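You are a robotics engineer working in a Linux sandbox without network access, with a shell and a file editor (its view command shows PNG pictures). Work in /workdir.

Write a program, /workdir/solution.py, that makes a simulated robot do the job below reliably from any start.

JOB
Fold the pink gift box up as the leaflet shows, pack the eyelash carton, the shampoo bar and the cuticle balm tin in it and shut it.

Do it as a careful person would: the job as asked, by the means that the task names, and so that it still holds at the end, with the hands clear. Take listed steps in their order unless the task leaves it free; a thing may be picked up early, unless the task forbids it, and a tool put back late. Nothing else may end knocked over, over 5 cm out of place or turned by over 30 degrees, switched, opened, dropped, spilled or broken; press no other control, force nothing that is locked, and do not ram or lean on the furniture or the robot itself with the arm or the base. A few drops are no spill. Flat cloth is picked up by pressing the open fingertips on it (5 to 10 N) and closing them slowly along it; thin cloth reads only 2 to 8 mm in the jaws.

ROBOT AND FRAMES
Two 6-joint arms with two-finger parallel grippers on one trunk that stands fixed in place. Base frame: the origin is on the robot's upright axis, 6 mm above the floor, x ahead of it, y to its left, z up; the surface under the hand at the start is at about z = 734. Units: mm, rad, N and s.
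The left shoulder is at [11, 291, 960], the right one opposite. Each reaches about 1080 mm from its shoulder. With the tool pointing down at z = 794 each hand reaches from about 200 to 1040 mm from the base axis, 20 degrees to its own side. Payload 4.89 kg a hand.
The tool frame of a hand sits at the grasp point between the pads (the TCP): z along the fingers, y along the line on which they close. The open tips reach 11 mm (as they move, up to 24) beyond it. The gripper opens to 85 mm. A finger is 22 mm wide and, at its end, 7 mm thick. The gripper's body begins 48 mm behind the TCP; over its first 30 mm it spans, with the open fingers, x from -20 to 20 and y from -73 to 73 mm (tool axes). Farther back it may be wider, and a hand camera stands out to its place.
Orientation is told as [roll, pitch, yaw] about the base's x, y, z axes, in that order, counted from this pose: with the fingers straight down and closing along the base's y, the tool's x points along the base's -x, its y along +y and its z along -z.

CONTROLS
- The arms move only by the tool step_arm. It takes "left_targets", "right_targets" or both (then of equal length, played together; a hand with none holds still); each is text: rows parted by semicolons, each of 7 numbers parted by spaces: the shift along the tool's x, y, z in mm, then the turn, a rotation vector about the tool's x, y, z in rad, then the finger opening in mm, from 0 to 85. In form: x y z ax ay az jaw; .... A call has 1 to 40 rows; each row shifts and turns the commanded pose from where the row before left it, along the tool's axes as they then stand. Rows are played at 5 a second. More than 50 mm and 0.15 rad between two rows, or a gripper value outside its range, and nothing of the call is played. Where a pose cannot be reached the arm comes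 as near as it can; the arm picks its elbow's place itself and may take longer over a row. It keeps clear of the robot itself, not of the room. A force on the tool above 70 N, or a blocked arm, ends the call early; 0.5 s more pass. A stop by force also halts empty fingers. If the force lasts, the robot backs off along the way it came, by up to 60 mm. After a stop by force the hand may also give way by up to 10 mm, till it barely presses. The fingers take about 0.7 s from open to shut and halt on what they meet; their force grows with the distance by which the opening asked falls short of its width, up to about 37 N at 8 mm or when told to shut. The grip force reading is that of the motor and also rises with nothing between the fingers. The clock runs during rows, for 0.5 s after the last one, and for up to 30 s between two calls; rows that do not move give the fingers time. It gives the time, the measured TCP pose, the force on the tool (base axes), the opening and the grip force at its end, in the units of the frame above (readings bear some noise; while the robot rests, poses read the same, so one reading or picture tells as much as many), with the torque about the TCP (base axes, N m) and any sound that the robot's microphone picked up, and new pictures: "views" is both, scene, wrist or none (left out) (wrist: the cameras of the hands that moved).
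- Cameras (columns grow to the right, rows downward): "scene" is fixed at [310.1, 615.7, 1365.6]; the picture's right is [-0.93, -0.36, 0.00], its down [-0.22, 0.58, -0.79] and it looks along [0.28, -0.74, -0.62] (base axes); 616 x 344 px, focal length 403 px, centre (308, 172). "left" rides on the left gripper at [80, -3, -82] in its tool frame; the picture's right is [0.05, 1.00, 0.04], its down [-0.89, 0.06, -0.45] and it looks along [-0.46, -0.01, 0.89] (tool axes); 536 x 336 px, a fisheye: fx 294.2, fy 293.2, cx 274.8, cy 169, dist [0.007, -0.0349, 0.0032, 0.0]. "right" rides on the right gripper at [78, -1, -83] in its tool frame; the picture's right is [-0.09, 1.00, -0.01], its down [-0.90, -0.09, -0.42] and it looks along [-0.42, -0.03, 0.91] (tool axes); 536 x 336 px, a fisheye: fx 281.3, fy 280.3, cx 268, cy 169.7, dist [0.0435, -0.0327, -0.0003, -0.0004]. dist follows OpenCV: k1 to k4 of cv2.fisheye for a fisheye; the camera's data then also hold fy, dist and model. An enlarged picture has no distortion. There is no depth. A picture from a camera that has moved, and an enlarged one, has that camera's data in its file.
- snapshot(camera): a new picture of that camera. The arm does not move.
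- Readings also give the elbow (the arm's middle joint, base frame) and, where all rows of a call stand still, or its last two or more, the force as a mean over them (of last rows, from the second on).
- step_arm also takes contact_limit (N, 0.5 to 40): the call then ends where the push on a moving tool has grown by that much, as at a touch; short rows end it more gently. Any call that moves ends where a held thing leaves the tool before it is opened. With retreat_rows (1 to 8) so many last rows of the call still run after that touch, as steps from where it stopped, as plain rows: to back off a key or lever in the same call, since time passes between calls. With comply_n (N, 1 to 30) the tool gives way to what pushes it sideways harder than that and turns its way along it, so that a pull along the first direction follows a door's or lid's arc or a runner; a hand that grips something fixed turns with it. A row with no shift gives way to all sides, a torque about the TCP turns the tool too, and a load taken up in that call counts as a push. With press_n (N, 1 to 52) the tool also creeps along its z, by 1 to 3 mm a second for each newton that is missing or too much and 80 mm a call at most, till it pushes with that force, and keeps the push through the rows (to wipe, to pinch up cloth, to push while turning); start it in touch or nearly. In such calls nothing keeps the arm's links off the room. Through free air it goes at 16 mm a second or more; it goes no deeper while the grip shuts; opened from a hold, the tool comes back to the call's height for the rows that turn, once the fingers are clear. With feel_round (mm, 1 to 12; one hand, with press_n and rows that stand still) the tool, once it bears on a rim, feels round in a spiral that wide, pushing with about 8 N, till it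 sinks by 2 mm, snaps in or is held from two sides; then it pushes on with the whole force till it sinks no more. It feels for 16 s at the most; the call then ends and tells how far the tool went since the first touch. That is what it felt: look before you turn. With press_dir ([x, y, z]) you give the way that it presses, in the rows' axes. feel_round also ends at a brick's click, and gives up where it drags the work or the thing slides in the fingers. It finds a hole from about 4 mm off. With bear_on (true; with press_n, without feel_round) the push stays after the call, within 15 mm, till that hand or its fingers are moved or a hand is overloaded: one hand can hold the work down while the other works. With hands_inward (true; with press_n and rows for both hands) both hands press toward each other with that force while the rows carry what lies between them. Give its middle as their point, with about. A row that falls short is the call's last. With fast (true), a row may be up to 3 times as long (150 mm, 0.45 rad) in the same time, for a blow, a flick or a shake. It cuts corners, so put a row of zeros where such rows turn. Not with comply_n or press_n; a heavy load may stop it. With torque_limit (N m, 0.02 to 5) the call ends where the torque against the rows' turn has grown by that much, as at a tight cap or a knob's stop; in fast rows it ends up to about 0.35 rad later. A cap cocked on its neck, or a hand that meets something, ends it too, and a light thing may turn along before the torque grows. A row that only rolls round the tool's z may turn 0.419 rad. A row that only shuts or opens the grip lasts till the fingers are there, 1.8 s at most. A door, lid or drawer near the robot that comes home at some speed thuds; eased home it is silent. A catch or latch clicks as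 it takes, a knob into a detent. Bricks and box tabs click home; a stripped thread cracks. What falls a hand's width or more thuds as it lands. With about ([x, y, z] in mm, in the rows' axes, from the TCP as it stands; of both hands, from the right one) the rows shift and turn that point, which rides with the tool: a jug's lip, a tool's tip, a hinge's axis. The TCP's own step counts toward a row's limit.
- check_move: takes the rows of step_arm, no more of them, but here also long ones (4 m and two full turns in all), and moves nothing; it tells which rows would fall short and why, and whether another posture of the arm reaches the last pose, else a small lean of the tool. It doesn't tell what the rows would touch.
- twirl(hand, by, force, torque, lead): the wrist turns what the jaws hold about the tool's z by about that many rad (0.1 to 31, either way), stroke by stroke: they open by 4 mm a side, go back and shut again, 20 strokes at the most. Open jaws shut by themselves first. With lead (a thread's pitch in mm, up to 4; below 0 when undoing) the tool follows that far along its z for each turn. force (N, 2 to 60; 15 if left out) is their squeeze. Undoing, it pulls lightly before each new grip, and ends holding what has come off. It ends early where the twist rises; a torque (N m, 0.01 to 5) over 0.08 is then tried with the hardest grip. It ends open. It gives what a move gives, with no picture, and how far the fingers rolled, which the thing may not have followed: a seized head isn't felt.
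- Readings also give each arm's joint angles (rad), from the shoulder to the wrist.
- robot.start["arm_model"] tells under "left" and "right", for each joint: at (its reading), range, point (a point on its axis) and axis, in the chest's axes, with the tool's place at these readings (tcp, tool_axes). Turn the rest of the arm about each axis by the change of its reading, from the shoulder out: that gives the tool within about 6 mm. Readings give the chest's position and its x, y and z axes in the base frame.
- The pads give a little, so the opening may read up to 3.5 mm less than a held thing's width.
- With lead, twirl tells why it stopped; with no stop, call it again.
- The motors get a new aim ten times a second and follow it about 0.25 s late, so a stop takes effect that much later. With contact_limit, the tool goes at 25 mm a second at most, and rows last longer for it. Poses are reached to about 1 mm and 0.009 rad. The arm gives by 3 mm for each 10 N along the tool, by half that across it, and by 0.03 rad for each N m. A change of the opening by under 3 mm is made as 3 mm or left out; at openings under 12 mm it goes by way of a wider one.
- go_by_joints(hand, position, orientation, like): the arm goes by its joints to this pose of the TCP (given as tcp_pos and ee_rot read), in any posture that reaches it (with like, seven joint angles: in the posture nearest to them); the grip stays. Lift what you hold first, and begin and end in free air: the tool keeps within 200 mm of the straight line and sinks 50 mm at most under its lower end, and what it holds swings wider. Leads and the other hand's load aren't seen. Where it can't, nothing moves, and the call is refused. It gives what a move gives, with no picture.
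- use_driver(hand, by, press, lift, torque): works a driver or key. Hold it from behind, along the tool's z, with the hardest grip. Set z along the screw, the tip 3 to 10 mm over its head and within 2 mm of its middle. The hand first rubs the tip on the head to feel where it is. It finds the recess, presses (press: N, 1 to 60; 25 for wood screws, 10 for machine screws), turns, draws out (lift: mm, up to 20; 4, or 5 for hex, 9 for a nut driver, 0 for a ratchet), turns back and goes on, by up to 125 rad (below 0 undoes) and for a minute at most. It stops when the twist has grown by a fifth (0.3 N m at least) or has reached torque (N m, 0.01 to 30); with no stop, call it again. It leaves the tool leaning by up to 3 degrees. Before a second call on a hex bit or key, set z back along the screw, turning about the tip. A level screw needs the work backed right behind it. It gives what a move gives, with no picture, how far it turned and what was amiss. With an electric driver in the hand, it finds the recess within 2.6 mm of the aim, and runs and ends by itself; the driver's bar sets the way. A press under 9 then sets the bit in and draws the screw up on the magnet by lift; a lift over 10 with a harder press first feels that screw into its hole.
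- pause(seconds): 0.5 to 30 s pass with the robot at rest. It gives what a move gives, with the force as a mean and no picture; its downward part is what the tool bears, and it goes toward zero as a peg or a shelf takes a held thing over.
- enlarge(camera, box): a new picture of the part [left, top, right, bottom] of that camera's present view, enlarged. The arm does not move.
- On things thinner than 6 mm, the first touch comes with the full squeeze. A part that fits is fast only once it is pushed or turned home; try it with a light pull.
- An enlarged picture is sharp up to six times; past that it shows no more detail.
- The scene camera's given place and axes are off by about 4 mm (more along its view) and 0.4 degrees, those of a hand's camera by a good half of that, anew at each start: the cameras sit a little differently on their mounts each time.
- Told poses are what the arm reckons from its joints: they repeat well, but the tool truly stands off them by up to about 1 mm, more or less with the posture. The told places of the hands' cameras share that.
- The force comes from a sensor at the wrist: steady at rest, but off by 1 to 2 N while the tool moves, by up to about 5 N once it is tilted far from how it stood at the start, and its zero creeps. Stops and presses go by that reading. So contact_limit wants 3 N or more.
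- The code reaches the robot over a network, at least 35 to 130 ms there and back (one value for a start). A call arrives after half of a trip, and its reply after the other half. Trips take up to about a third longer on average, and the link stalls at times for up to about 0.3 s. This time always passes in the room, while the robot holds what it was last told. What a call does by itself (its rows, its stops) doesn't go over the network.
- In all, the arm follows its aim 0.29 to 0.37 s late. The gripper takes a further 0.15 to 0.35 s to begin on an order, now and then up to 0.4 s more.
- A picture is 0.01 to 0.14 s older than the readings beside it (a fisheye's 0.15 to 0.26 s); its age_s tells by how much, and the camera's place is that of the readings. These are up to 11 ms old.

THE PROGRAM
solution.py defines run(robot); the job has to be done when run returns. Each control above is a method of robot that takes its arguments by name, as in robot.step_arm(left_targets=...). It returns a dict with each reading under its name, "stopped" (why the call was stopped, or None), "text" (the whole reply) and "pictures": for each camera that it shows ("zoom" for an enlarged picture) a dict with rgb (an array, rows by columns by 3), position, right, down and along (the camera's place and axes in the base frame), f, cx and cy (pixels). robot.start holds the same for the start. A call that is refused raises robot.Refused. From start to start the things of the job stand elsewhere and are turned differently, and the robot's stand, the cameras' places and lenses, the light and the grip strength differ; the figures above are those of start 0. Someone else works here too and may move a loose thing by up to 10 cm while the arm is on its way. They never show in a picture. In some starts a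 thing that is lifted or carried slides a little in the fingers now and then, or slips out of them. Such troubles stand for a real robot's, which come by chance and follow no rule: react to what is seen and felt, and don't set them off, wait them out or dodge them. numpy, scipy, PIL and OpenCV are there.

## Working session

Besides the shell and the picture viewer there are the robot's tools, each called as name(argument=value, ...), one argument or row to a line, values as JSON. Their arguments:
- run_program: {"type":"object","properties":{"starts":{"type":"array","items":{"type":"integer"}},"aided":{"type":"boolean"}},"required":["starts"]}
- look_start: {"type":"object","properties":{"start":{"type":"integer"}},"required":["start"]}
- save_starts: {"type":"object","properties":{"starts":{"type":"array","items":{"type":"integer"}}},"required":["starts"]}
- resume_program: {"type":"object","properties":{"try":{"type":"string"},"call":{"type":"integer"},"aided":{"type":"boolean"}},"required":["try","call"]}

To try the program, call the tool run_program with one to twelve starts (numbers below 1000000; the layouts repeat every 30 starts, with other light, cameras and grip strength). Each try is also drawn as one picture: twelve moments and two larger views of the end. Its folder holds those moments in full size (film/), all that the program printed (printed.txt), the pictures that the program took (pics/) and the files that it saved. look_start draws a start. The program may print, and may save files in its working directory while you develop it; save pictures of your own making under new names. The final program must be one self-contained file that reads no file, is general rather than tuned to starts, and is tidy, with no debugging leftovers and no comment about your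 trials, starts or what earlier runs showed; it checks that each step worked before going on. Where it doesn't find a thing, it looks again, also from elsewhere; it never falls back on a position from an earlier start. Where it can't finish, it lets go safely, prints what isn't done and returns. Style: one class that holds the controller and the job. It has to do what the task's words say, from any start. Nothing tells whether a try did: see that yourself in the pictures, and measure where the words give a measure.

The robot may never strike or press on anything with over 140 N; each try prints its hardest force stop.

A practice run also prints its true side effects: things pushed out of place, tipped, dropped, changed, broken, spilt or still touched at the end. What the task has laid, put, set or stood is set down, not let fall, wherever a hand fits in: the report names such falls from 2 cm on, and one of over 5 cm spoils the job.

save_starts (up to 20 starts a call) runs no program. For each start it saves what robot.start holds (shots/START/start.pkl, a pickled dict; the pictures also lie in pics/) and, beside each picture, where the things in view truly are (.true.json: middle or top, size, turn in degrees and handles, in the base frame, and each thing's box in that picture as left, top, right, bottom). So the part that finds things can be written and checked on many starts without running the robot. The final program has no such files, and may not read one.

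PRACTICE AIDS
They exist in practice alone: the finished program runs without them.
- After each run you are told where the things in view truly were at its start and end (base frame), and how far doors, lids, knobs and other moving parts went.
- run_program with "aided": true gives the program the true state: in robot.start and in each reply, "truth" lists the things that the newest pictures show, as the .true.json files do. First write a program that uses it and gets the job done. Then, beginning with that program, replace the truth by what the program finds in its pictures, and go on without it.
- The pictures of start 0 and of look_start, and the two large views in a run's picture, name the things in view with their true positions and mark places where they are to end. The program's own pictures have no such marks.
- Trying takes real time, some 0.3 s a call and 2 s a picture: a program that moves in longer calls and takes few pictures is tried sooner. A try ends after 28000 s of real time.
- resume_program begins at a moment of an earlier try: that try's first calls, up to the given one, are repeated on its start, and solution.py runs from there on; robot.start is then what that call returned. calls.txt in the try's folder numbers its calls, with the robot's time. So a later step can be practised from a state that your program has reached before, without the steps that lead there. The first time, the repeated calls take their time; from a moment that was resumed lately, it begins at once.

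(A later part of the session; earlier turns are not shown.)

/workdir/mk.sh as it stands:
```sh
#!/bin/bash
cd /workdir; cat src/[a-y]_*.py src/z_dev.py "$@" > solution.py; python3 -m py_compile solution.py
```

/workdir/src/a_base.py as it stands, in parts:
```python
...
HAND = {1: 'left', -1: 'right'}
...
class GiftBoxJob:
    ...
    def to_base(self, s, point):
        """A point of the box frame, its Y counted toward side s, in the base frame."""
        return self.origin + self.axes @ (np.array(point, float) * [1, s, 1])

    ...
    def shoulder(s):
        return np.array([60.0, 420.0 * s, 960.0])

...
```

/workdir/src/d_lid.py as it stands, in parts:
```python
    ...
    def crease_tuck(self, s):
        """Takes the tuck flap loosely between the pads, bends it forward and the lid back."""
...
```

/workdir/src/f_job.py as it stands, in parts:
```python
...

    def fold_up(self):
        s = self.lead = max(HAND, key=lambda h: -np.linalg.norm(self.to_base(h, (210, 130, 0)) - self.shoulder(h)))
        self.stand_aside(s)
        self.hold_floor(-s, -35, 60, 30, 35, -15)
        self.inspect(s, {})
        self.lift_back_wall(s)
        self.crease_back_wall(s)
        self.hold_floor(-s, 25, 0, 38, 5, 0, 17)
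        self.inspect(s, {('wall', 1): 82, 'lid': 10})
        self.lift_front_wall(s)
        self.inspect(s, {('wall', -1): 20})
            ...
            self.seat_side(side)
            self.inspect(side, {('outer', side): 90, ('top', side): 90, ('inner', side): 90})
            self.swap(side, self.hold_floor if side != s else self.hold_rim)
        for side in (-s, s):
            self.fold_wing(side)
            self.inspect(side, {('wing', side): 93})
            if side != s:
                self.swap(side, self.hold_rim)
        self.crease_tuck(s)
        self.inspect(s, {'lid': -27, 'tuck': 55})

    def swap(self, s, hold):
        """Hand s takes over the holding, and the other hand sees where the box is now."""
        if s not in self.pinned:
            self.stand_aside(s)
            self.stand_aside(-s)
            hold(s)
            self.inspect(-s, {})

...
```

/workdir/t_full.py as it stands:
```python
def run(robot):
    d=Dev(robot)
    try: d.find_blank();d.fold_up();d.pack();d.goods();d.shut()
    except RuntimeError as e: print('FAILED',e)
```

```bash
cd /workdir && python3 - <<'E'
s=open('src/f_job.py').read()
s=s.replace("""    def fold_up(self):
        s = self.lead = max(HAND, key=lambda h: -np.linalg.norm(self.to_base(h, (210, 130, 0)) - self.shoulder(h)))
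""","""    def nearer_hand(self, x, y):
        return min(HAND, key=lambda s: np.linalg.norm(self.to_base(s, (x, y, 0)) - self.shoulder(s)))

    def fold_up(self):
        s = self.lead = self.nearer_hand(210, 130)
""")
s=s.replace("        self.crease_tuck(s)\n","        s = self.nearer_hand(80, 0)\n        self.swap(-s, self.hold_rim)\n        self.crease_tuck(s)\n")
s=s.replace("        s = self.lead\n","        s = self.nearer_hand(80, 0)\n")
open('src/f_job.py','w').write(s)
E
./mk.sh t_full.py
```

```text
(no output)
```

run_program(
  starts=[12,14,15,19],
  aided=true,
)

```text
start 12: the program ran to its end; ended at 350 s after 185 calls; force stops 0; side effects: gift box is still touched; picture: runs/037_start12/film.png
truly, at the start (base frame, mm): pink gift box middle [670.0, -140.0, 749.0], turned -150.0 degrees; eyelash carton middle [510.0, -405.0, 762.0], turned 48.0 degrees; pink gift box inside top [672.0, -144.0, 751.0], turned -150.0 degrees; shampoo bar middle [603.0, -445.0, 764.0], turned -171.0 degrees; cuticle balm tin middle [625.0, -511.0, 762.0], turned 41.0 degrees; pink gift box front wall middle [628.0, -69.0, 749.0], turned to 0.0 degrees (shut 90.0, open 0.0); pink gift box right front ear middle [530.0, -127.0, 749.0], turned to -0.0 degrees (shut 90.0, open 0.0); pink gift box left front ear middle [727.0, -12.0, 749.0], turned to -0.0 degrees (shut 90.0, open 0.0); pink gift box right outer wall middle [563.0, -202.0, 749.0], turned to -0.0 degrees (shut 90.0, open 0.0); pink gift box right wall top middle [535.0, -219.0, 749.0], turned to 0.0 degrees (shut 90.0, open 0.0); gift goods board middle [582.0, -458.0, 751.0], turned 39.0 degrees; pink gift box right inner wall middle [507.0, -235.0, 749.0], turned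 to 0.0 degrees (shut 90.0, open 0.0); pink gift box left outer wall middle [776.0, -79.0, 749.0], turned to -0.0 degrees (shut 90.0, open 0.0); pink gift box back wall middle [712.0, -213.0, 749.0], turned to -0.0 degrees (shut 90.0, open 0.0); pink gift box left wall top middle [804.0, -62.0, 749.0], turned to 0.0 degrees (shut 90.0, open 0.0); pink gift box right back ear middle [613.0, -269.0, 749.0], turned to 0.0 degrees (shut 90.0, open 0.0)
truly, at the end (base frame, mm): pink gift box middle [681.0, -145.0, 749.0], turned -156.0 degrees; eyelash carton middle [510.0, -405.0, 762.0], turned 48.0 degrees; pink gift box inside top [683.0, -148.0, 751.0], turned -156.0 degrees; pink gift box right front ear middle [585.0, -149.0, 781.0], turned to 89.4 degrees (shut 90.0, open 0.0); pink gift box front wall middle [658.0, -91.0, 778.0], turned to 81.3 degrees (shut 90.0, open 0.0); pink gift box right back ear middle [615.0, -222.0, 785.0], turned to 84.8 degrees (shut 90.0, open 0.0); pink gift box back wall middle [708.0, -206.0, 776.0], turned to 64.9 degrees (shut 90.0, open 0.0); pink gift box right outer wall middle [568.0, -194.0, 749.0], turned to 0.1 degrees (shut 90.0, open 0.0); pink gift box right wall top middle [538.0, -207.0, 749.0], turned to -0.0 degrees (shut 90.0, open 0.0); pink gift box lid middle [719.0, -230.0, 853.0], turned to 9.2 degrees (shut 90.0, open 0.0); pink gift box left front ear middle [751.0, -77.0, 781.0], turned to 87.9 degrees (shut 90.0, open 0.0); pink gift box left back ear middle [783.0, -149.0, 785.0], turned to 85.8 degrees (shut 90.0, open 0.0); pink gift box right lid wing middle [623.0, -271.0, 854.0], turned to 1.3 degrees (shut 90.0, open 0.0); pink gift box left outer wall middle [785.0, -99.0, 771.0], turned to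 47.3 degrees (shut 90.0, open 0.0); pink gift box right inner wall middle [509.0, -220.0, 749.0], turned to -0.0 degrees (shut 90.0, open 0.0); pink gift box left inner wall middle [785.0, -100.0, 818.0], turned to 63.6 degrees (shut 90.0, open 0.0)
truly, parts that move: pink gift box front wall turns from 90 (shut) to 0 (open) degrees: 0 at the start, 0 to 148.3 on the way, 81.3 at the end; pink gift box right front ear turns from 90 (shut) to 0 (open) degrees: -0 at the start, -33.4 to 152.3 on the way, 89.4 at the end; pink gift box left front ear turns from 90 (shut) to 0 (open) degrees: -0 at the start, -33.4 to 149.4 on the way, 87.9 at the end; pink gift box right outer wall turns from 90 (shut) to 0 (open) degrees: -0 at the start, -0 to 0.1 on the way, 0.1 at the end; pink gift box right wall top turns from 90 (shut) to 0 (open) degrees: 0 at the start, 0 to 0 on the way, -0 at the end; pink gift box right inner wall turns from 90 (shut) to 0 (open) degrees: 0 at the start, 0 to 0 on the way, -0 at the end; pink gift box left outer wall turns from 90 (shut) to 0 (open) degrees: -0 at the start, -0 to 92.5 on the way, 47.3 at the end; pink gift box back wall turns from 90 (shut) to 0 (open) degrees: -0 at the start, -0 to 145.9 on the way, 64.9 at the end
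[29] 
<50 l=46 rlw=4 box(-3,2)> <125 bw=92 l=50 rlw=8 box(-3,2)> <145 bw=146 l=-2 lbe=-26 rbe=-26 rlw=2 box(0,4)> [59] bw=76 l=11 lbe=-11 rbe=-11
<48 fw=47 box(3,2)> [74] fw=20
<145 fw=148 lfe=-33 rfe=-33> [86] fw=87 lfe=-15 rfe=-15
<ear rbe=145> <ear fw=83 rbe=85 rfe=152> [104] rfe=90
[114] 
<ear bw=80 lbe=146> <ear lbe=86 lfe=149> [132] lfe=88
<nudged bw=64 llw=6 box(5,-4)> <60 liw=36 lwt=9 box(6,-4)> <105 lbe=92 lfe=94 liw=27 low=91 box(6,-4)> [160] lbe=86 lfe=88 liw=15 low=44 lwt=1
<44 lbe=89 liw=100 low=88 lwt=42 box(-1,6)> <drag liw=106 lwt=36 box(-2,6)>   [173] ['stopped in row 3 (left hand): the held thing left the tool; the commanded pose is now the measured one']
  [175] ['stopped in row 3 (left hand): the held thing left the tool; the commanded pose is now the measured one']
[185] lbe=86 liw=64 low=47 lwt=28
FAILED [('outer', 1), ('top', 1), ('inner', 1)]

start 14: the program ran to its end; ended at 339 s after 184 calls; force stops 0; side effects: gift box is still touched; picture: runs/037_start14/film.png
truly, at the start (base frame, mm): pink gift box middle [594.0, 345.0, 738.0], turned -51.0 degrees; eyelash carton middle [746.0, -60.0, 751.0], turned 71.0 degrees; pink gift box inside top [597.0, 347.0, 740.0], turned -51.0 degrees; shampoo bar middle [685.0, -33.0, 752.0], turned -120.0 degrees; cuticle balm tin middle [606.0, 23.0, 752.0], turned 156.0 degrees; pink gift box left front ear middle [458.0, 382.0, 738.0], turned to -0.0 degrees (shut 90.0, open 0.0); pink gift box front wall middle [529.0, 292.0, 738.0], turned to 0.0 degrees (shut 90.0, open 0.0); pink gift box left outer wall middle [516.0, 440.0, 738.0], turned to -0.0 degrees (shut 90.0, open 0.0); gift goods board middle [693.0, -14.0, 740.0], turned -118.0 degrees; pink gift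 box left wall top middle [496.0, 466.0, 738.0], turned to 0.0 degrees (shut 90.0, open 0.0); pink gift box left inner wall middle [476.0, 491.0, 738.0], turned to 0.0 degrees (shut 90.0, open 0.0); pink gift box left back ear middle [586.0, 485.0, 738.0], turned to 0.0 degrees (shut 90.0, open 0.0); pink gift box back wall middle [659.0, 397.0, 738.0], turned to -0.0 degrees (shut 90.0, open 0.0); pink gift box right front ear middle [601.0, 205.0, 738.0], turned to -0.0 degrees (shut 90.0, open 0.0); pink gift box right outer wall middle [671.0, 249.0, 738.0], turned to -0.0 degrees (shut 90.0, open 0.0); pink gift box right wall top middle [691.0, 223.0, 738.0], turned to 0.0 degrees (shut 90.0, open 0.0)
truly, at the end (base frame, mm): pink gift box middle [604.0, 346.0, 738.0], turned -48.0 degrees; eyelash carton middle [746.0, -60.0, 751.0], turned 71.0 degrees; pink gift box inside top [607.0, 349.0, 740.0], turned -48.0 degrees; shampoo bar middle [685.0, -33.0, 752.0], turned -120.0 degrees; cuticle balm tin middle [606.0, 23.0, 752.0], turned 156.0 degrees; pink gift box left front ear middle [518.0, 391.0, 769.0], turned to 89.1 degrees (shut 90.0, open 0.0); pink gift box left back ear middle [576.0, 444.0, 774.0], turned to 86.0 degrees (shut 90.0, open 0.0); pink gift box front wall middle [560.0, 308.0, 767.0], turned to 82.9 degrees (shut 90.0, open 0.0); pink gift box back wall middle [654.0, 391.0, 765.0], turned to 64.8 degrees (shut 90.0, open 0.0); pink gift box left outer wall middle [522.0, 438.0, 738.0], turned to 0.0 degrees (shut 90.0, open 0.0); pink gift box left wall top middle [500.0, 463.0, 738.0], turned to -0.0 degrees (shut 90.0, open 0.0); pink gift box lid middle [674.0, 408.0, 842.0], turned to 9.1 degrees (shut 90.0, open 0.0);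 pink gift box right front ear middle [638.0, 256.0, 769.0], turned to 89.1 degrees (shut 90.0, open 0.0); pink gift box right back ear middle [697.0, 308.0, 774.0], turned to 87.1 degrees (shut 90.0, open 0.0); pink gift box left lid wing middle [605.0, 486.0, 843.0], turned to 1.3 degrees (shut 90.0, open 0.0); pink gift box right outer wall middle [679.0, 261.0, 759.0], turned to 45.7 degrees (shut 90.0, open 0.0)
truly, parts that move: pink gift box left front ear turns from 90 (shut) to 0 (open) degrees: -0 at the start, -39.7 to 151.8 on the way, 89.1 at the end; pink gift box front wall turns from 90 (shut) to 0 (open) degrees: 0 at the start, 0 to 149.7 on the way, 82.9 at the end; pink gift box left outer wall turns from 90 (shut) to 0 (open) degrees: -0 at the start, -0 to 0.1 on the way, 0 at the end; pink gift box left wall top turns from 90 (shut) to 0 (open) degrees: 0 at the start, 0 to 0 on the way, -0 at the end; pink gift box left inner wall turns from 90 (shut) to 0 (open) degrees: 0 at the start, 0 to 0 on the way, -0 at the end; pink gift box left back ear turns from 90 (shut) to 0 (open) degrees: 0 at the start, -27.9 to 146.7 on the way, 86 at the end; pink gift box back wall turns from 90 (shut) to 0 (open) degrees: -0 at the start, -0 to 146.4 on the way, 64.8 at the end; pink gift box right front ear turns from 90 (shut) to 0 (open) degrees: -0 at the start, -39.7 to 151.4 on the way, 89.1 at the end
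[29] 
<50 l=48 llw=3> <125 bw=97 l=44 llw=8> <145 bw=146 l=-2 lbe=-28 llw=1 rbe=-28> [59] bw=77 l=10 lbe=-12 rbe=-12
<48 fw=48 box(4,0)> [74] fw=20
<145 fw=150 lfe=-40 rfe=-40> [86] fw=88 lfe=-18 rfe=-18
<ear lbe=147> <ear fw=83 lbe=86 lfe=152> [104] lfe=89
[114] 
<ear bw=81 rbe=149> <ear rbe=87 rfe=151> [132] rfe=89
<nudged bw=64 rlw=33 box(5,4)> <60 riw=37 rwt=8 box(6,3)> <105 rbe=91 riw=27 row=90 rwt=9 box(6,3)> [160] rbe=87 riw=16 row=43 rwt=1
<44 riw=98 row=88 rwt=44 box(-2,-4)> <drag rbe=89 riw=107 rwt=35 box(-2,-5)>   [174] ['stopped in row 3 (right hand): the held thing left the tool; the commanded pose is now the measured one']
[184] rbe=87 riw=65 row=46 rwt=28
FAILED [('outer', -1), ('top', -1), ('inner', -1)]

start 15: the program ran to its end; ended at 465 s after 263 calls; force stops 1, the hardest at 70 N; side effects: gift box left side is still touched; gift box left roll is still touched; picture: runs/037_start15/film.png
truly, at the start (base frame, mm): pink gift box middle [564.0, 13.0, 739.0], turned -57.0 degrees; eyelash carton middle [571.0, -372.0, 751.0], turned -174.0 degrees; pink gift box inside top [567.0, 15.0, 740.0], turned -57.0 degrees; shampoo bar middle [524.0, -285.0, 753.0], turned -8.0 degrees; cuticle balm tin middle [493.0, -221.0, 751.0], turned 109.0 degrees; pink gift box back wall middle [634.0, 58.0, 739.0], turned to -0.0 degrees (shut 90.0, open 0.0); pink gift box left outer wall middle [498.0, 117.0, 739.0], turned to -0.0 degrees (shut 90.0, open 0.0); pink gift box left back ear middle [572.0, 153.0, 739.0], turned to 0.0 degrees (shut 90.0, open 0.0); pink gift box left wall top middle [480.0, 145.0, 739.0], turned to 0.0 degrees (shut 90.0, open 0.0); pink gift box front wall middle [493.0, -31.0, 739.0],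 turned to 0.0 degrees (shut 90.0, open 0.0); pink gift box left front ear middle [433.0, 65.0, 739.0], turned to -0.0 degrees (shut 90.0, open 0.0); pink gift box left inner wall middle [463.0, 172.0, 739.0], turned to 0.0 degrees (shut 90.0, open 0.0); pink gift box lid middle [703.0, 102.0, 739.0], turned to -0.0 degrees (shut 90.0, open 0.0); pink gift box left lid wing middle [648.0, 190.0, 739.0], turned to 0.0 degrees (shut 90.0, open 0.0); gift goods board middle [546.0, -301.0, 740.0], turned -155.0 degrees; pink gift box right back ear middle [694.0, -38.0, 739.0], turned to 0.0 degrees (shut 90.0, open 0.0)
truly, at the end (base frame, mm): pink gift box middle [561.0, -2.0, 739.0], turned -68.0 degrees; eyelash carton middle [571.0, -372.0, 751.0], turned -174.0 degrees; pink gift box inside top [565.0, 0.0, 740.0], turned -68.0 degrees; shampoo bar middle [524.0, -285.0, 753.0], turned -8.0 degrees; cuticle balm tin middle [493.0, -221.0, 751.0], turned 109.0 degrees; pink gift box left wall top middle [528.0, 82.0, 797.0], turned to 93.7 degrees (shut 90.0, open 0.0); pink gift box left front ear middle [499.0, 71.0, 767.0], turned to 89.5 degrees (shut 90.0, open 0.0); pink gift box left outer wall middle [526.0, 85.0, 768.0], turned to 89.7 degrees (shut 90.0, open 0.0); pink gift box left inner wall middle [529.0, 78.0, 768.0], turned to 85.6 degrees (shut 90.0, open 0.0); pink gift box left lid wing middle [560.0, 110.0, 849.0], turned to -1.2 degrees (shut 90.0, open 0.0); pink gift box front wall middle [511.0, -22.0, 768.0], turned to 89.5 degrees (shut 90.0, open 0.0); pink gift box lid middle [599.0, 13.0, 848.0], turned to 13.6 degrees (shut 90.0, open 0.0); pink gift box back wall middle [611.0, 18.0, 768.0], turned to 90.7 degrees (shut 90.0,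 open 0.0); pink gift box tuck flap middle [581.0, 6.0, 924.0], turned to -0.2 degrees (shut 90.0, open 0.0); pink gift box right lid wing middle [634.0, -84.0, 848.0], turned to 9.2 degrees (shut 90.0, open 0.0); pink gift box right wall top middle [595.0, -85.0, 798.0], turned to 86.4 degrees (shut 90.0, open 0.0)
truly, parts that move: pink gift box back wall turns from 90 (shut) to 0 (open) degrees: -0 at the start, -0 to 146.3 on the way, 90.7 at the end; pink gift box left outer wall turns from 90 (shut) to 0 (open) degrees: -0 at the start, -0 to 90.4 on the way, 89.7 at the end; pink gift box left back ear turns from 90 (shut) to 0 (open) degrees: 0 at the start, -27.5 to 146.6 on the way, 89.5 at the end; pink gift box left wall top turns from 90 (shut) to 0 (open) degrees: 0 at the start, -0.2 to 96.7 on the way, 93.7 at the end; pink gift box front wall turns from 90 (shut) to 0 (open) degrees: 0 at the start, 0 to 147.8 on the way, 89.5 at the end; pink gift box left front ear turns from 90 (shut) to 0 (open) degrees: -0 at the start, -31.2 to 151.1 on the way, 89.5 at the end; pink gift box left inner wall turns from 90 (shut) to 0 (open) degrees: 0 at the start, 0 to 109.3 on the way, 85.6 at the end; pink gift box lid turns from 90 (shut) to 0 (open) degrees: -0 at the start, -1.9 to 47.5 on the way, 13.6 at the end
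[29] 
<50 l=48 llw=3> <125 bw=96 llw=9> <145 bw=146 l=-2 lbe=-28 llw=1 rbe=-28> [59] bw=76 l=10 lbe=-12 rbe=-12
<48 fw=48> [74] fw=20
<145 fw=148 lfe=-31 rfe=-31> [86] fw=87 lfe=-14 rfe=-14
<ear lbe=147> <ear fw=83 lbe=86 lfe=151> [104] lfe=89
[114] 
<ear bw=81 rbe=148> <ear rbe=87 rfe=151> [132] rfe=89
<nudged bw=86 fw=86 l=7> <60 riw=37 rwt=10> <105 riw=28 row=90> [160] riw=15 row=44 rwt=1
<44 rbe=90 riw=58 row=90 rwt=98>   [167] ['stopped in row 1 (left hand): the force on the tool passed its limit at 70 N (the readings are from after the stop); the commanded']
<drag riw=100 rwt=81 box(0,-6)> [184] riw=97
[194] bw=88
<60 liw=40 lwt=6> <105 liw=30 lwt=9> [214] liw=17 low=43 lwt=1
<44 lbe=89 liw=60 low=89 lwt=97> <drag liw=100 lwt=80> [237] liw=86 lwt=95
[247] bw=89 fw=89
<w90 l=23 riw=94 rlw=24 rwt=85 box(-5,-2)> <w155 bw=91 l=20 llw=-1 rlw=12 box(-11,-3)> [263] l=14 rlw=9
FAILED [('wing', -1)]

start 19: the program ran to its end; ended at 517 s after 289 calls; force stops 0; side effects: gift box right side is still touched; gift box right roll is still touched; picture: runs/037_start19/film.png
truly, at the start (base frame, mm): pink gift box middle [706.0, 294.0, 732.0], turned -106.0 degrees; eyelash carton middle [634.0, -67.0, 746.0], turned 162.0 degrees; pink gift box inside top [709.0, 293.0, 734.0], turned -106.0 degrees; shampoo bar middle [709.0, -106.0, 747.0], turned -118.0 degrees; cuticle balm tin middle [789.0, -108.0, 746.0], turned -172.0 degrees; pink gift box front wall middle [625.0, 317.0, 732.0], turned to 0.0 degrees (shut 90.0, open 0.0); pink gift box left front ear middle [658.0, 426.0, 732.0], turned to -0.0 degrees (shut 90.0, open 0.0); pink gift box left outer wall middle [739.0, 412.0, 732.0], turned to -0.0 degrees (shut 90.0,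 open 0.0); pink gift box left wall top middle [748.0, 444.0, 732.0], turned to 0.0 degrees (shut 90.0, open 0.0); pink gift box right front ear middle [595.0, 207.0, 732.0], turned to -0.0 degrees (shut 90.0, open 0.0); pink gift box back wall middle [786.0, 271.0, 732.0], turned to -0.0 degrees (shut 90.0, open 0.0); gift goods board middle [716.0, -88.0, 734.0], turned 76.0 degrees; pink gift box left inner wall middle [757.0, 475.0, 732.0], turned to 0.0 degrees (shut 90.0, open 0.0); pink gift box left back ear middle [816.0, 381.0, 732.0], turned to 0.0 degrees (shut 90.0, open 0.0); pink gift box right outer wall middle [672.0, 176.0, 732.0], turned to -0.0 degrees (shut 90.0, open 0.0); pink gift box right wall top middle [663.0, 144.0, 732.0], turned to 0.0 degrees (shut 90.0, open 0.0)
truly, at the end (base frame, mm): pink gift box middle [711.0, 293.0, 732.0], turned -101.0 degrees; eyelash carton middle [634.0, -67.0, 746.0], turned 162.0 degrees; pink gift box inside top [715.0, 292.0, 734.0], turned -101.0 degrees; shampoo bar middle [709.0, -106.0, 747.0], turned -118.0 degrees; cuticle balm tin middle [789.0, -108.0, 746.0], turned -172.0 degrees; pink gift box right wall top middle [693.0, 204.0, 791.0], turned to 92.1 degrees (shut 90.0, open 0.0); pink gift box right lid wing middle [714.0, 210.0, 837.0], turned to 93.4 degrees (shut 90.0, open 0.0); pink gift box right front ear middle [663.0, 210.0, 761.0], turned to 89.5 degrees (shut 90.0, open 0.0); pink gift box right outer wall middle [693.0, 201.0, 762.0], turned to 89.5 degrees (shut 90.0, open 0.0); pink gift box right inner wall middle [694.0, 208.0, 762.0], turned to 87.2 degrees (shut 90.0, open 0.0); pink gift box right back ear middle [723.0, 199.0, 760.0], turned to 89.5 degrees (shut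 90.0, open 0.0); pink gift box front wall middle [657.0, 303.0, 761.0], turned to 89.5 degrees (shut 90.0, open 0.0); pink gift box lid middle [750.0, 285.0, 842.0], turned to 13.7 degrees (shut 90.0, open 0.0); pink gift box back wall middle [763.0, 283.0, 762.0], turned to 90.8 degrees (shut 90.0, open 0.0); pink gift box tuck flap middle [731.0, 289.0, 918.0], turned to -0.1 degrees (shut 90.0, open 0.0); pink gift box left lid wing middle [756.0, 385.0, 839.0], turned to 38.3 degrees (shut 90.0, open 0.0)
truly, parts that move: pink gift box front wall turns from 90 (shut) to 0 (open) degrees: 0 at the start, 0 to 149.5 on the way, 89.5 at the end; pink gift box left front ear turns from 90 (shut) to 0 (open) degrees: -0 at the start, -38.7 to 153.6 on the way, 89.5 at the end; pink gift box left outer wall turns from 90 (shut) to 0 (open) degrees: -0 at the start, -0 to 90.4 on the way, 89.6 at the end; pink gift box left wall top turns from 90 (shut) to 0 (open) degrees: 0 at the start, -0.3 to 98.5 on the way, 93.9 at the end; pink gift box right front ear turns from 90 (shut) to 0 (open) degrees: -0 at the start, -38.7 to 149.3 on the way, 89.5 at the end; pink gift box back wall turns from 90 (shut) to 0 (open) degrees: -0 at the start, -0 to 146 on the way, 90.8 at the end; pink gift box left inner wall turns from 90 (shut) to 0 (open) degrees: 0 at the start, 0 to 109.1 on the way, 85.4 at the end; pink gift box left back ear turns from 90 (shut) to 0 (open) degrees: 0 at the start, -26.6 to 146.6 on the way, 89.5 at the end
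[29] 
<50 l=48 llw=3> <125 bw=94 llw=8> <145 bw=146 l=-2 lbe=-27 llw=1 rbe=-27> [59] bw=76 l=10 lbe=-11 rbe=-11
<48 fw=49 box(4,0)> [74] fw=20
<145 fw=150 lfe=-39 rfe=-39> [86] fw=87 lfe=-18 rfe=-18
<ear lbe=146> <ear fw=83 lbe=86 lfe=154> [104] lfe=90
  [109] ['right hand out of reach, approached as far as the arm can: row 6 (row 6: the arm would meet the other arm; short by 6.0 mm and 0.0']
[114] 
<ear bw=80 rbe=149> <ear rbe=87 rfe=149>   [127] ['right hand out of reach, approached as far as the arm can: row 9 (row 9: the arm would meet the other arm; short by 4.0 mm and 0.0']
[132] rfe=88
<nudged bw=86 fw=86 l=8> <60 riw=38 rwt=8> <105 rfe=90 riw=29 row=90>   [156] ['right hand out of reach, approached as far as the arm can: row 7 (row 7: the arm would meet the other arm; short by 10.0 mm and 0.']
[161] rfe=88 riw=16 row=43 rwt=1
<44 rbe=89 rfe=89 riw=60 row=89 rwt=97> <drag riw=101 rwt=79>   [179] ['right hand out of reach, approached as far as the arm can: row 6 (row 6: the arm would meet the other arm; short by 5.0 mm and 0.0']
[184] riw=87 rwt=92
[194] bw=88
<60 l=6 liw=35 lwt=11> <105 liw=28> [214] liw=14 low=44 lwt=1
<44 lbe=90 liw=58 low=90 lwt=98> <drag liw=99 lwt=81> [237] liw=86 lwt=95
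[247] bw=89 fw=89 l=7
<w90 l=20 rlw=51> <w155 l=6 llw=-0 rlw=158> [263] l=7 rlw=93
[273] 
<w90 l=24 llw=40> <w155 llw=68 rbe=91 rfe=91 row=90 box(8,-6)> [289] bw=91 l=14 llw=38 rbe=90 rfe=90
FAILED [('wing', 1)]
```

```bash
cd /workdir
sed -n 163,170p runs/037_start15/calls.txt; ls runs/037_start15/film runs/037_start15/*.pkl | tr '\n' ' ' | cut -c1-600; ls runs/037_start15/pics/*.png | xargs -n1 basename | tr '\n' ' '
```

```text
163 313.2 s step_arm
164 315.4 s step_arm
165 315.6 s snapshot
166 315.7 s snapshot
167 316.9 s step_arm
168 317.8 s step_arm
169 319.5 s step_arm
170 320.4 s step_arm
runs/037_start15/v003.pkl runs/037_start15/v006.pkl runs/037_start15/v009.pkl runs/037_start15/v013.pkl runs/037_start15/v016.pkl runs/037_start15/v019.pkl runs/037_start15/v026.pkl runs/037_start15/v029.pkl runs/037_start15/v056.pkl runs/037_start15/v059.pkl runs/037_start15/v071.pkl runs/037_start15/v074.pkl runs/037_start15/v083.pkl runs/037_start15/v086.pkl runs/037_start15/v101.pkl runs/037_start15/v104.pkl runs/037_start15/v111.pkl runs/037_start15/v114.pkl runs/037_start15/v129.pkl runs/037_start15/v132.pkl runs/037_start15/v157.pkl runs/037_start15/v160.pkl runs/037_start15/v181.pkl ru
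000_left.png 000_right.png 000_scene.png 003_zoom.png 007_zoom.png 010_zoom.png 016_zoom.png 019_zoom.png 023_zoom.png 031_zoom.png 035_zoom.png 045_scene.png 046_left.png 050_scene.png 051_left.png 058_scene.png 059_left.png 070_zoom.png 074_zoom.png 083_scene.png 084_left.png 088_zoom.png 092_zoom.png 097_scene.png 098_left.png 102_zoom.png 106_zoom.png 111_scene.png 112_left.png 118_scene.png 119_left.png 123_zoom.png 126_zoom.png 135_zoom.png 138_zoom.png 143_scene.png 144_right.png 150_scene.png 151_right.png 155_zoom.png 158_zoom.png 166_scene.png 167_right.png 175_scene.png 176_right.png 180_scene.png 181_right.png 185_zoom.png 188_zoom.png 194_scene.png 195_right.png 201_scene.png 202_right.png 210_zoom.png 213_zoom.png 221_zoom.png 224_zoom.png 232_scene.png 233_left.png 237_scene.png 238_left.png 242_zoom.png 245_zoom.png 251_scene.png 252_left.png 257_scene.png 258_left.png 266_zoom.png 269_zoom.png 277_zoom.png 280_zoom.png 283_scene.png 284_right.png 287_scene.png 288_right.png 293_zoom.png 296_zoom.png 
```

```bash
cd /workdir && ls && wc -l src/* && cat src/a_base.py
```

```text
__pycache__
bak
e1.py
e2.py
e3.py
e4.py
geo.py
last.sh
lib.py
mk.sh
mont.py
pics
reach.py
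rect.py
runs
shots
solution.py
src
start0
t.py
t_full.py
tr.py
  235 src/a_base.py
   28 src/b_see.py
  140 src/c_fold.py
   57 src/d_lid.py
   57 src/e_pack.py
   73 src/f_job.py
   69 src/z_dev.py
  659 total
"""Folds the pink gift box, packs the three goods in it and shuts it.

The box frame has its origin on the table under the middle of the box floor, X toward
the lid, Y to the left and Z up. A hand, or a side of the box, is +1 (left) or -1 (right);
an end of the box is +1 (back) or -1 (front). Lengths are in mm and angles in degrees.
"""
import re

import cv2
import numpy as np
from scipy.spatial.transform import Rotation

HAND = {1: 'left', -1: 'right'}
DOWN = np.diag([-1.0, 1.0, -1.0])
CARD = 2.8


def sin(angle):
    return np.sin(np.radians(angle))


def cos(angle):
    return np.cos(np.radians(angle))


def bearing(x, y):
    return np.degrees(np.arctan2(y, x))


def wrapped(angle, period=360):
    return (angle + period / 2) % period - period / 2


def unit(vector):
    return vector / np.linalg.norm(vector, axis=-1, keepdims=True)


def turn(axis, angle):
    return Rotation.from_euler(axis, angle, degrees=True).as_matrix()


def tip_length(jaw):
    """How far the fingertips reach beyond the TCP at this opening."""
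    return 24 + 57.15 * (np.sqrt(1 - (sin(-5.9) + jaw / 114.3) ** 2) - cos(5.9))


def blank_panels():
    """The flat blank: {panel: (parent, a point of its crease, the crease's axis, convex outline)}."""
    def whole(half):
        return half + [(x, -y) for x, y in half[::-1]]

    panels = {'floor': (None, (0, 0), (0, 0), whole([(-54, 93.2), (54, 93.2)]))}
    for end in (1, -1):
        panels['wall', end] = ('floor', (54 * end, 0), (0, -end), whole([(54 * end, 90), (112.7 * end, 90)]))
    panels['lid'] = (('wall', 1), (113, 0), (0, -1), whole([(113, 82), (217.6, 82)]))
    panels['tuck'] = ('lid', (217.6, 0), (0, -1), whole([(217.6, 78), (252, 78), (265, 72), (271, 58)]))
    for s in HAND:
        def flap(parent, y, outline, end=1):
            return parent, (0, s * y), (s, 0), np.array(outline) * [end, s]

        for end in (1, -1):
            panels['ear', s, end] = flap(('wall', end), 90,
                                         [(57, 90), (57, 136), (61, 139.5), (95, 139.5), (109, 115), (110, 90)], end)
        panels['outer', s] = flap('floor', 93.2, [(-55.5, 93.2), (55.5, 93.2), (55.5, 152.3), (-55.5, 152.3)])
        panels['top', s] = flap(('outer', s), 152.3, [(-51.5, 152.3), (51.5, 152.3), (51.5, 159.2), (-51.5, 159.2)])
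        panels['inner', s] = flap(('top', s), 159.2, [(-51.5, 159.2), (51.5, 159.2), (48.5, 217), (-48.5, 217)])
        for end in (1, -1):
            panels['tab', s, end] = flap(('inner', s), 217, [(19, 217), (38, 217), (37, 220), (20, 220)], end)
        panels['wing', s] = flap('lid', 82, [(115, 82), (118, 93), (124, 104), (134, 115), (146, 124), (161, 133),
                                             (195, 133), (211, 82)])
    return panels


PANELS = blank_panels()


class GiftBoxJob:
    def __init__(self, robot):
        self.robot = robot
        self.reading = dict(robot.start)
        self.aim = {s: self.pose(s) for s in HAND}
        self.jaw = {s: float(np.clip(self.width(s), 0, 85)) for s in HAND}
        self.zero = {s: np.zeros(3) for s in HAND}
        self.pinned = {}
        self.way_out = {}
        self.known = dict.fromkeys([*PANELS, 'x', 'y', 'z', 'yaw'], 0.0)

    @property
    def origin(self):
        return np.array([self.known[key] for key in 'xyz'])

    @property
    def axes(self):
        return turn('z', self.known['yaw'])

    # ---- readings and poses ----

    def note(self, reply):
        self.reading.update(reply)
        return reply

    def pose(self, s):
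        rot = Rotation.from_euler('xyz', self.reading[HAND[s] + '_ee_rot']).as_matrix()
        return np.array(self.reading[HAND[s] + '_tcp_pos'], float), rot @ DOWN

    def width(self, s):
        return self.reading[HAND[s] + '_gripper_width']

    def force(self, s):
        """The force on a hand, in box axes."""
        return self.axes.T @ np.array(self.reading[HAND[s] + '_contact_force'], float)

    def to_base(self, s, point):
        """A point of the box frame, its Y counted toward side s, in the base frame."""
        return self.origin + self.axes @ (np.array(point, float) * [1, s, 1])

    def to_box(self, s, point):
        return self.axes.T @ (point - self.origin) * [1, s, 1]

    def tip(self, s, pad=0):
        """Where the fingertips are in the box frame, Y counted toward the hand's side."""
        place, rot = self.pose(s)
        return self.to_box(s, place + rot @ [0, s * pad * self.jaw[s] / 2, tip_length(self.jaw[s])])

    @staticmethod
    def shoulder(s):
        return np.array([60.0, 420.0 * s, 960.0])

    def posture(self, s, place, rot):
        """For a pose: how much farther the arm could stretch, and how far its last joint is rolled."""
        wrist = place - 242 * rot[:, 2] - self.shoulder(s)
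        swing = bearing(*wrist[:2]) + s * np.degrees(np.arcsin(min(1, 133 / np.hypot(*wrist[:2]))))
        across = np.array([-sin(swing), cos(swing), 0])
        link = unit(np.cross(rot[:, 2], across))
        spare = 817 - np.linalg.norm(wrist - 100 * link + 133 * s * across)
        return spare, bearing(link @ -rot[:, 0], link @ rot[:, 1])

    def reachable(self, s, point, rot, jaw=0, pad=0):
        """The pose with the fingertips at a point, leaned and rolled no more than the arm needs."""
        offset = np.array([0, s * pad * jaw / 2, tip_length(jaw)])
        for _ in range(70):
            spare, roll = self.posture(s, point - rot @ offset, rot)
            if spare < 8:
                axis = unit(np.cross((self.shoulder(s) - point + 266 * rot[:, 2]) * [1, 1, 0], rot[:, 2]))
                rot = Rotation.from_rotvec(axis * np.radians(0.5)).as_matrix() @ rot
            elif abs(roll) > 171:
                rot = rot @ turn('z', -np.sign(roll))
            else:
                break
        return point - rot @ offset, rot, jaw

    def at(self, s, point, out=0, back=0, spin=0, jaw=0, pad=0):
        """The pose of hand s with its fingertips at a point of the box frame.

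        Y and the angles are mirrored for the right hand. The wrist leans `out` to the hand's own
        side and `back` to the front of the box. At `spin` 0 the hand's camera is at the front, at
        -90 on the outside. `pad` (+1, -1) puts the edge of one pad at the point.
        """
        rot = self.axes @ turn('x', -s * out) @ turn('y', -back) @ turn('z', s * spin) @ DOWN
        return self.reachable(s, self.to_base(s, point), rot, jaw, pad)

    def shifted(self, s, shift, jaw=None):
        """The aim of a hand, shifted in the box frame (Y toward the hand's side)."""
        place, rot = self.aim[s]
        jaw = self.jaw[s] if jaw is None else jaw
        return self.reachable(s, place + rot[:, 2] * tip_length(jaw) + self.to_base(s, shift) - self.origin, rot, jaw)

    # ---- motion ----

    def wait(self, seconds):
        self.note(self.robot.pause(seconds=seconds))

    def go(self, s, *poses, step=35, **options):
        """Moves a hand through (place, rot, jaw) poses; tells whether it got to the last one."""
        self.pinned.pop(s, None)
        rows, (was, was_rot) = [], self.aim[s]
        for place, rot, jaw in poses:
            twist = Rotation.from_matrix(was_rot.T @ rot).as_rotvec()
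            count = int(np.ceil(max(1, np.linalg.norm(place - was) / step, np.linalg.norm(twist) / 0.14) - 1e-6))
            for share in np.arange(1, count + 1) / count:
                rows.append((was + (place - was) * share, was_rot @ Rotation.from_rotvec(twist * share).as_matrix(), jaw))
            was, was_rot = place, rot
        for first in range(0, len(rows), 40):
            reply = self.play(s, rows[first:first + 40], **options)
            if reply['stopped'] and -s in self.pinned:
                self.play(-s, [self.pinned[-s]])
            if reply['stopped'] and 'left the tool' not in reply['stopped']:
                return False
            if reply['stopped'] or 'short by' in reply['text']:
                row = re.search(r'row (\d+)', reply['stopped'] or reply['text'])
                rest = rows[first + (int(row.group(1)) if row else 40):]
                return self.go(s, *rest, step=step, **options) if rest else True
        return True

    def play(self, s, rows, **options):
        """One call of step_arm through poses that lie a row apart."""
        lines = []
        for place, rot, jaw in rows:
            was, was_rot = self.aim[s]
            numbers = [*was_rot.T @ (place - was), *Rotation.from_matrix(was_rot.T @ rot).as_rotvec(), jaw]
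            lines.append(' '.join('%.5f' % number for number in numbers))
            self.aim[s], self.jaw[s] = (place, rot), jaw
        reply = self.note(self.robot.step_arm(**{HAND[s] + '_targets': ';'.join(lines)}, **options))
        if reply['stopped']:
            self.aim = {hand: self.pose(hand) for hand in HAND}
        elif 'short by' in reply['text']:
            self.aim[s] = self.pose(s)
        return reply

    def stand_aside(self, s):
        """Lets go of the box and waits on the hand's own side of it."""
        self.go(s, *self.way_out.pop(s, []), self.at(s, (-40, 200, 130), 25, 10, -45))

    def press(self, s, way, pressed):
        """Comes down along a way and keeps bearing on the box."""
        self.go(s, *way)
        self.way_out[s] = way[::-1]
        self.go(s, pressed, step=5)
        self.pinned[s] = pressed

    def hold_floor(self, s, x=3, y=25, out=28, back=7, spin=-90, depth=14):
        """Pins the box floor to the table with the shut fingers."""
        def pose(x, y, z):
            return self.at(s, (x, y, z), out, back, spin)

        touch = CARD + np.abs(pose(x, y, 0)[1][2, :2]) @ [11, 4.7]
        self.go(s, *self.way_out.pop(s, [])[:2])
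        self.press(s, [pose(min(x, -15), y + 35, 110), pose(x, y, 30), pose(x, y, touch + 10)], pose(x, y, touch - depth))

    def hold_rim(self, s):
        """Holds the box down by the top of the side wall on the hand's own side."""
        def pose(y, z):
            return self.at(s, (-15, y, z), 20, 12, -90)

        self.press(s, [pose(125, 110), pose(99, 85), pose(99, 70)], pose(99, 49))
```

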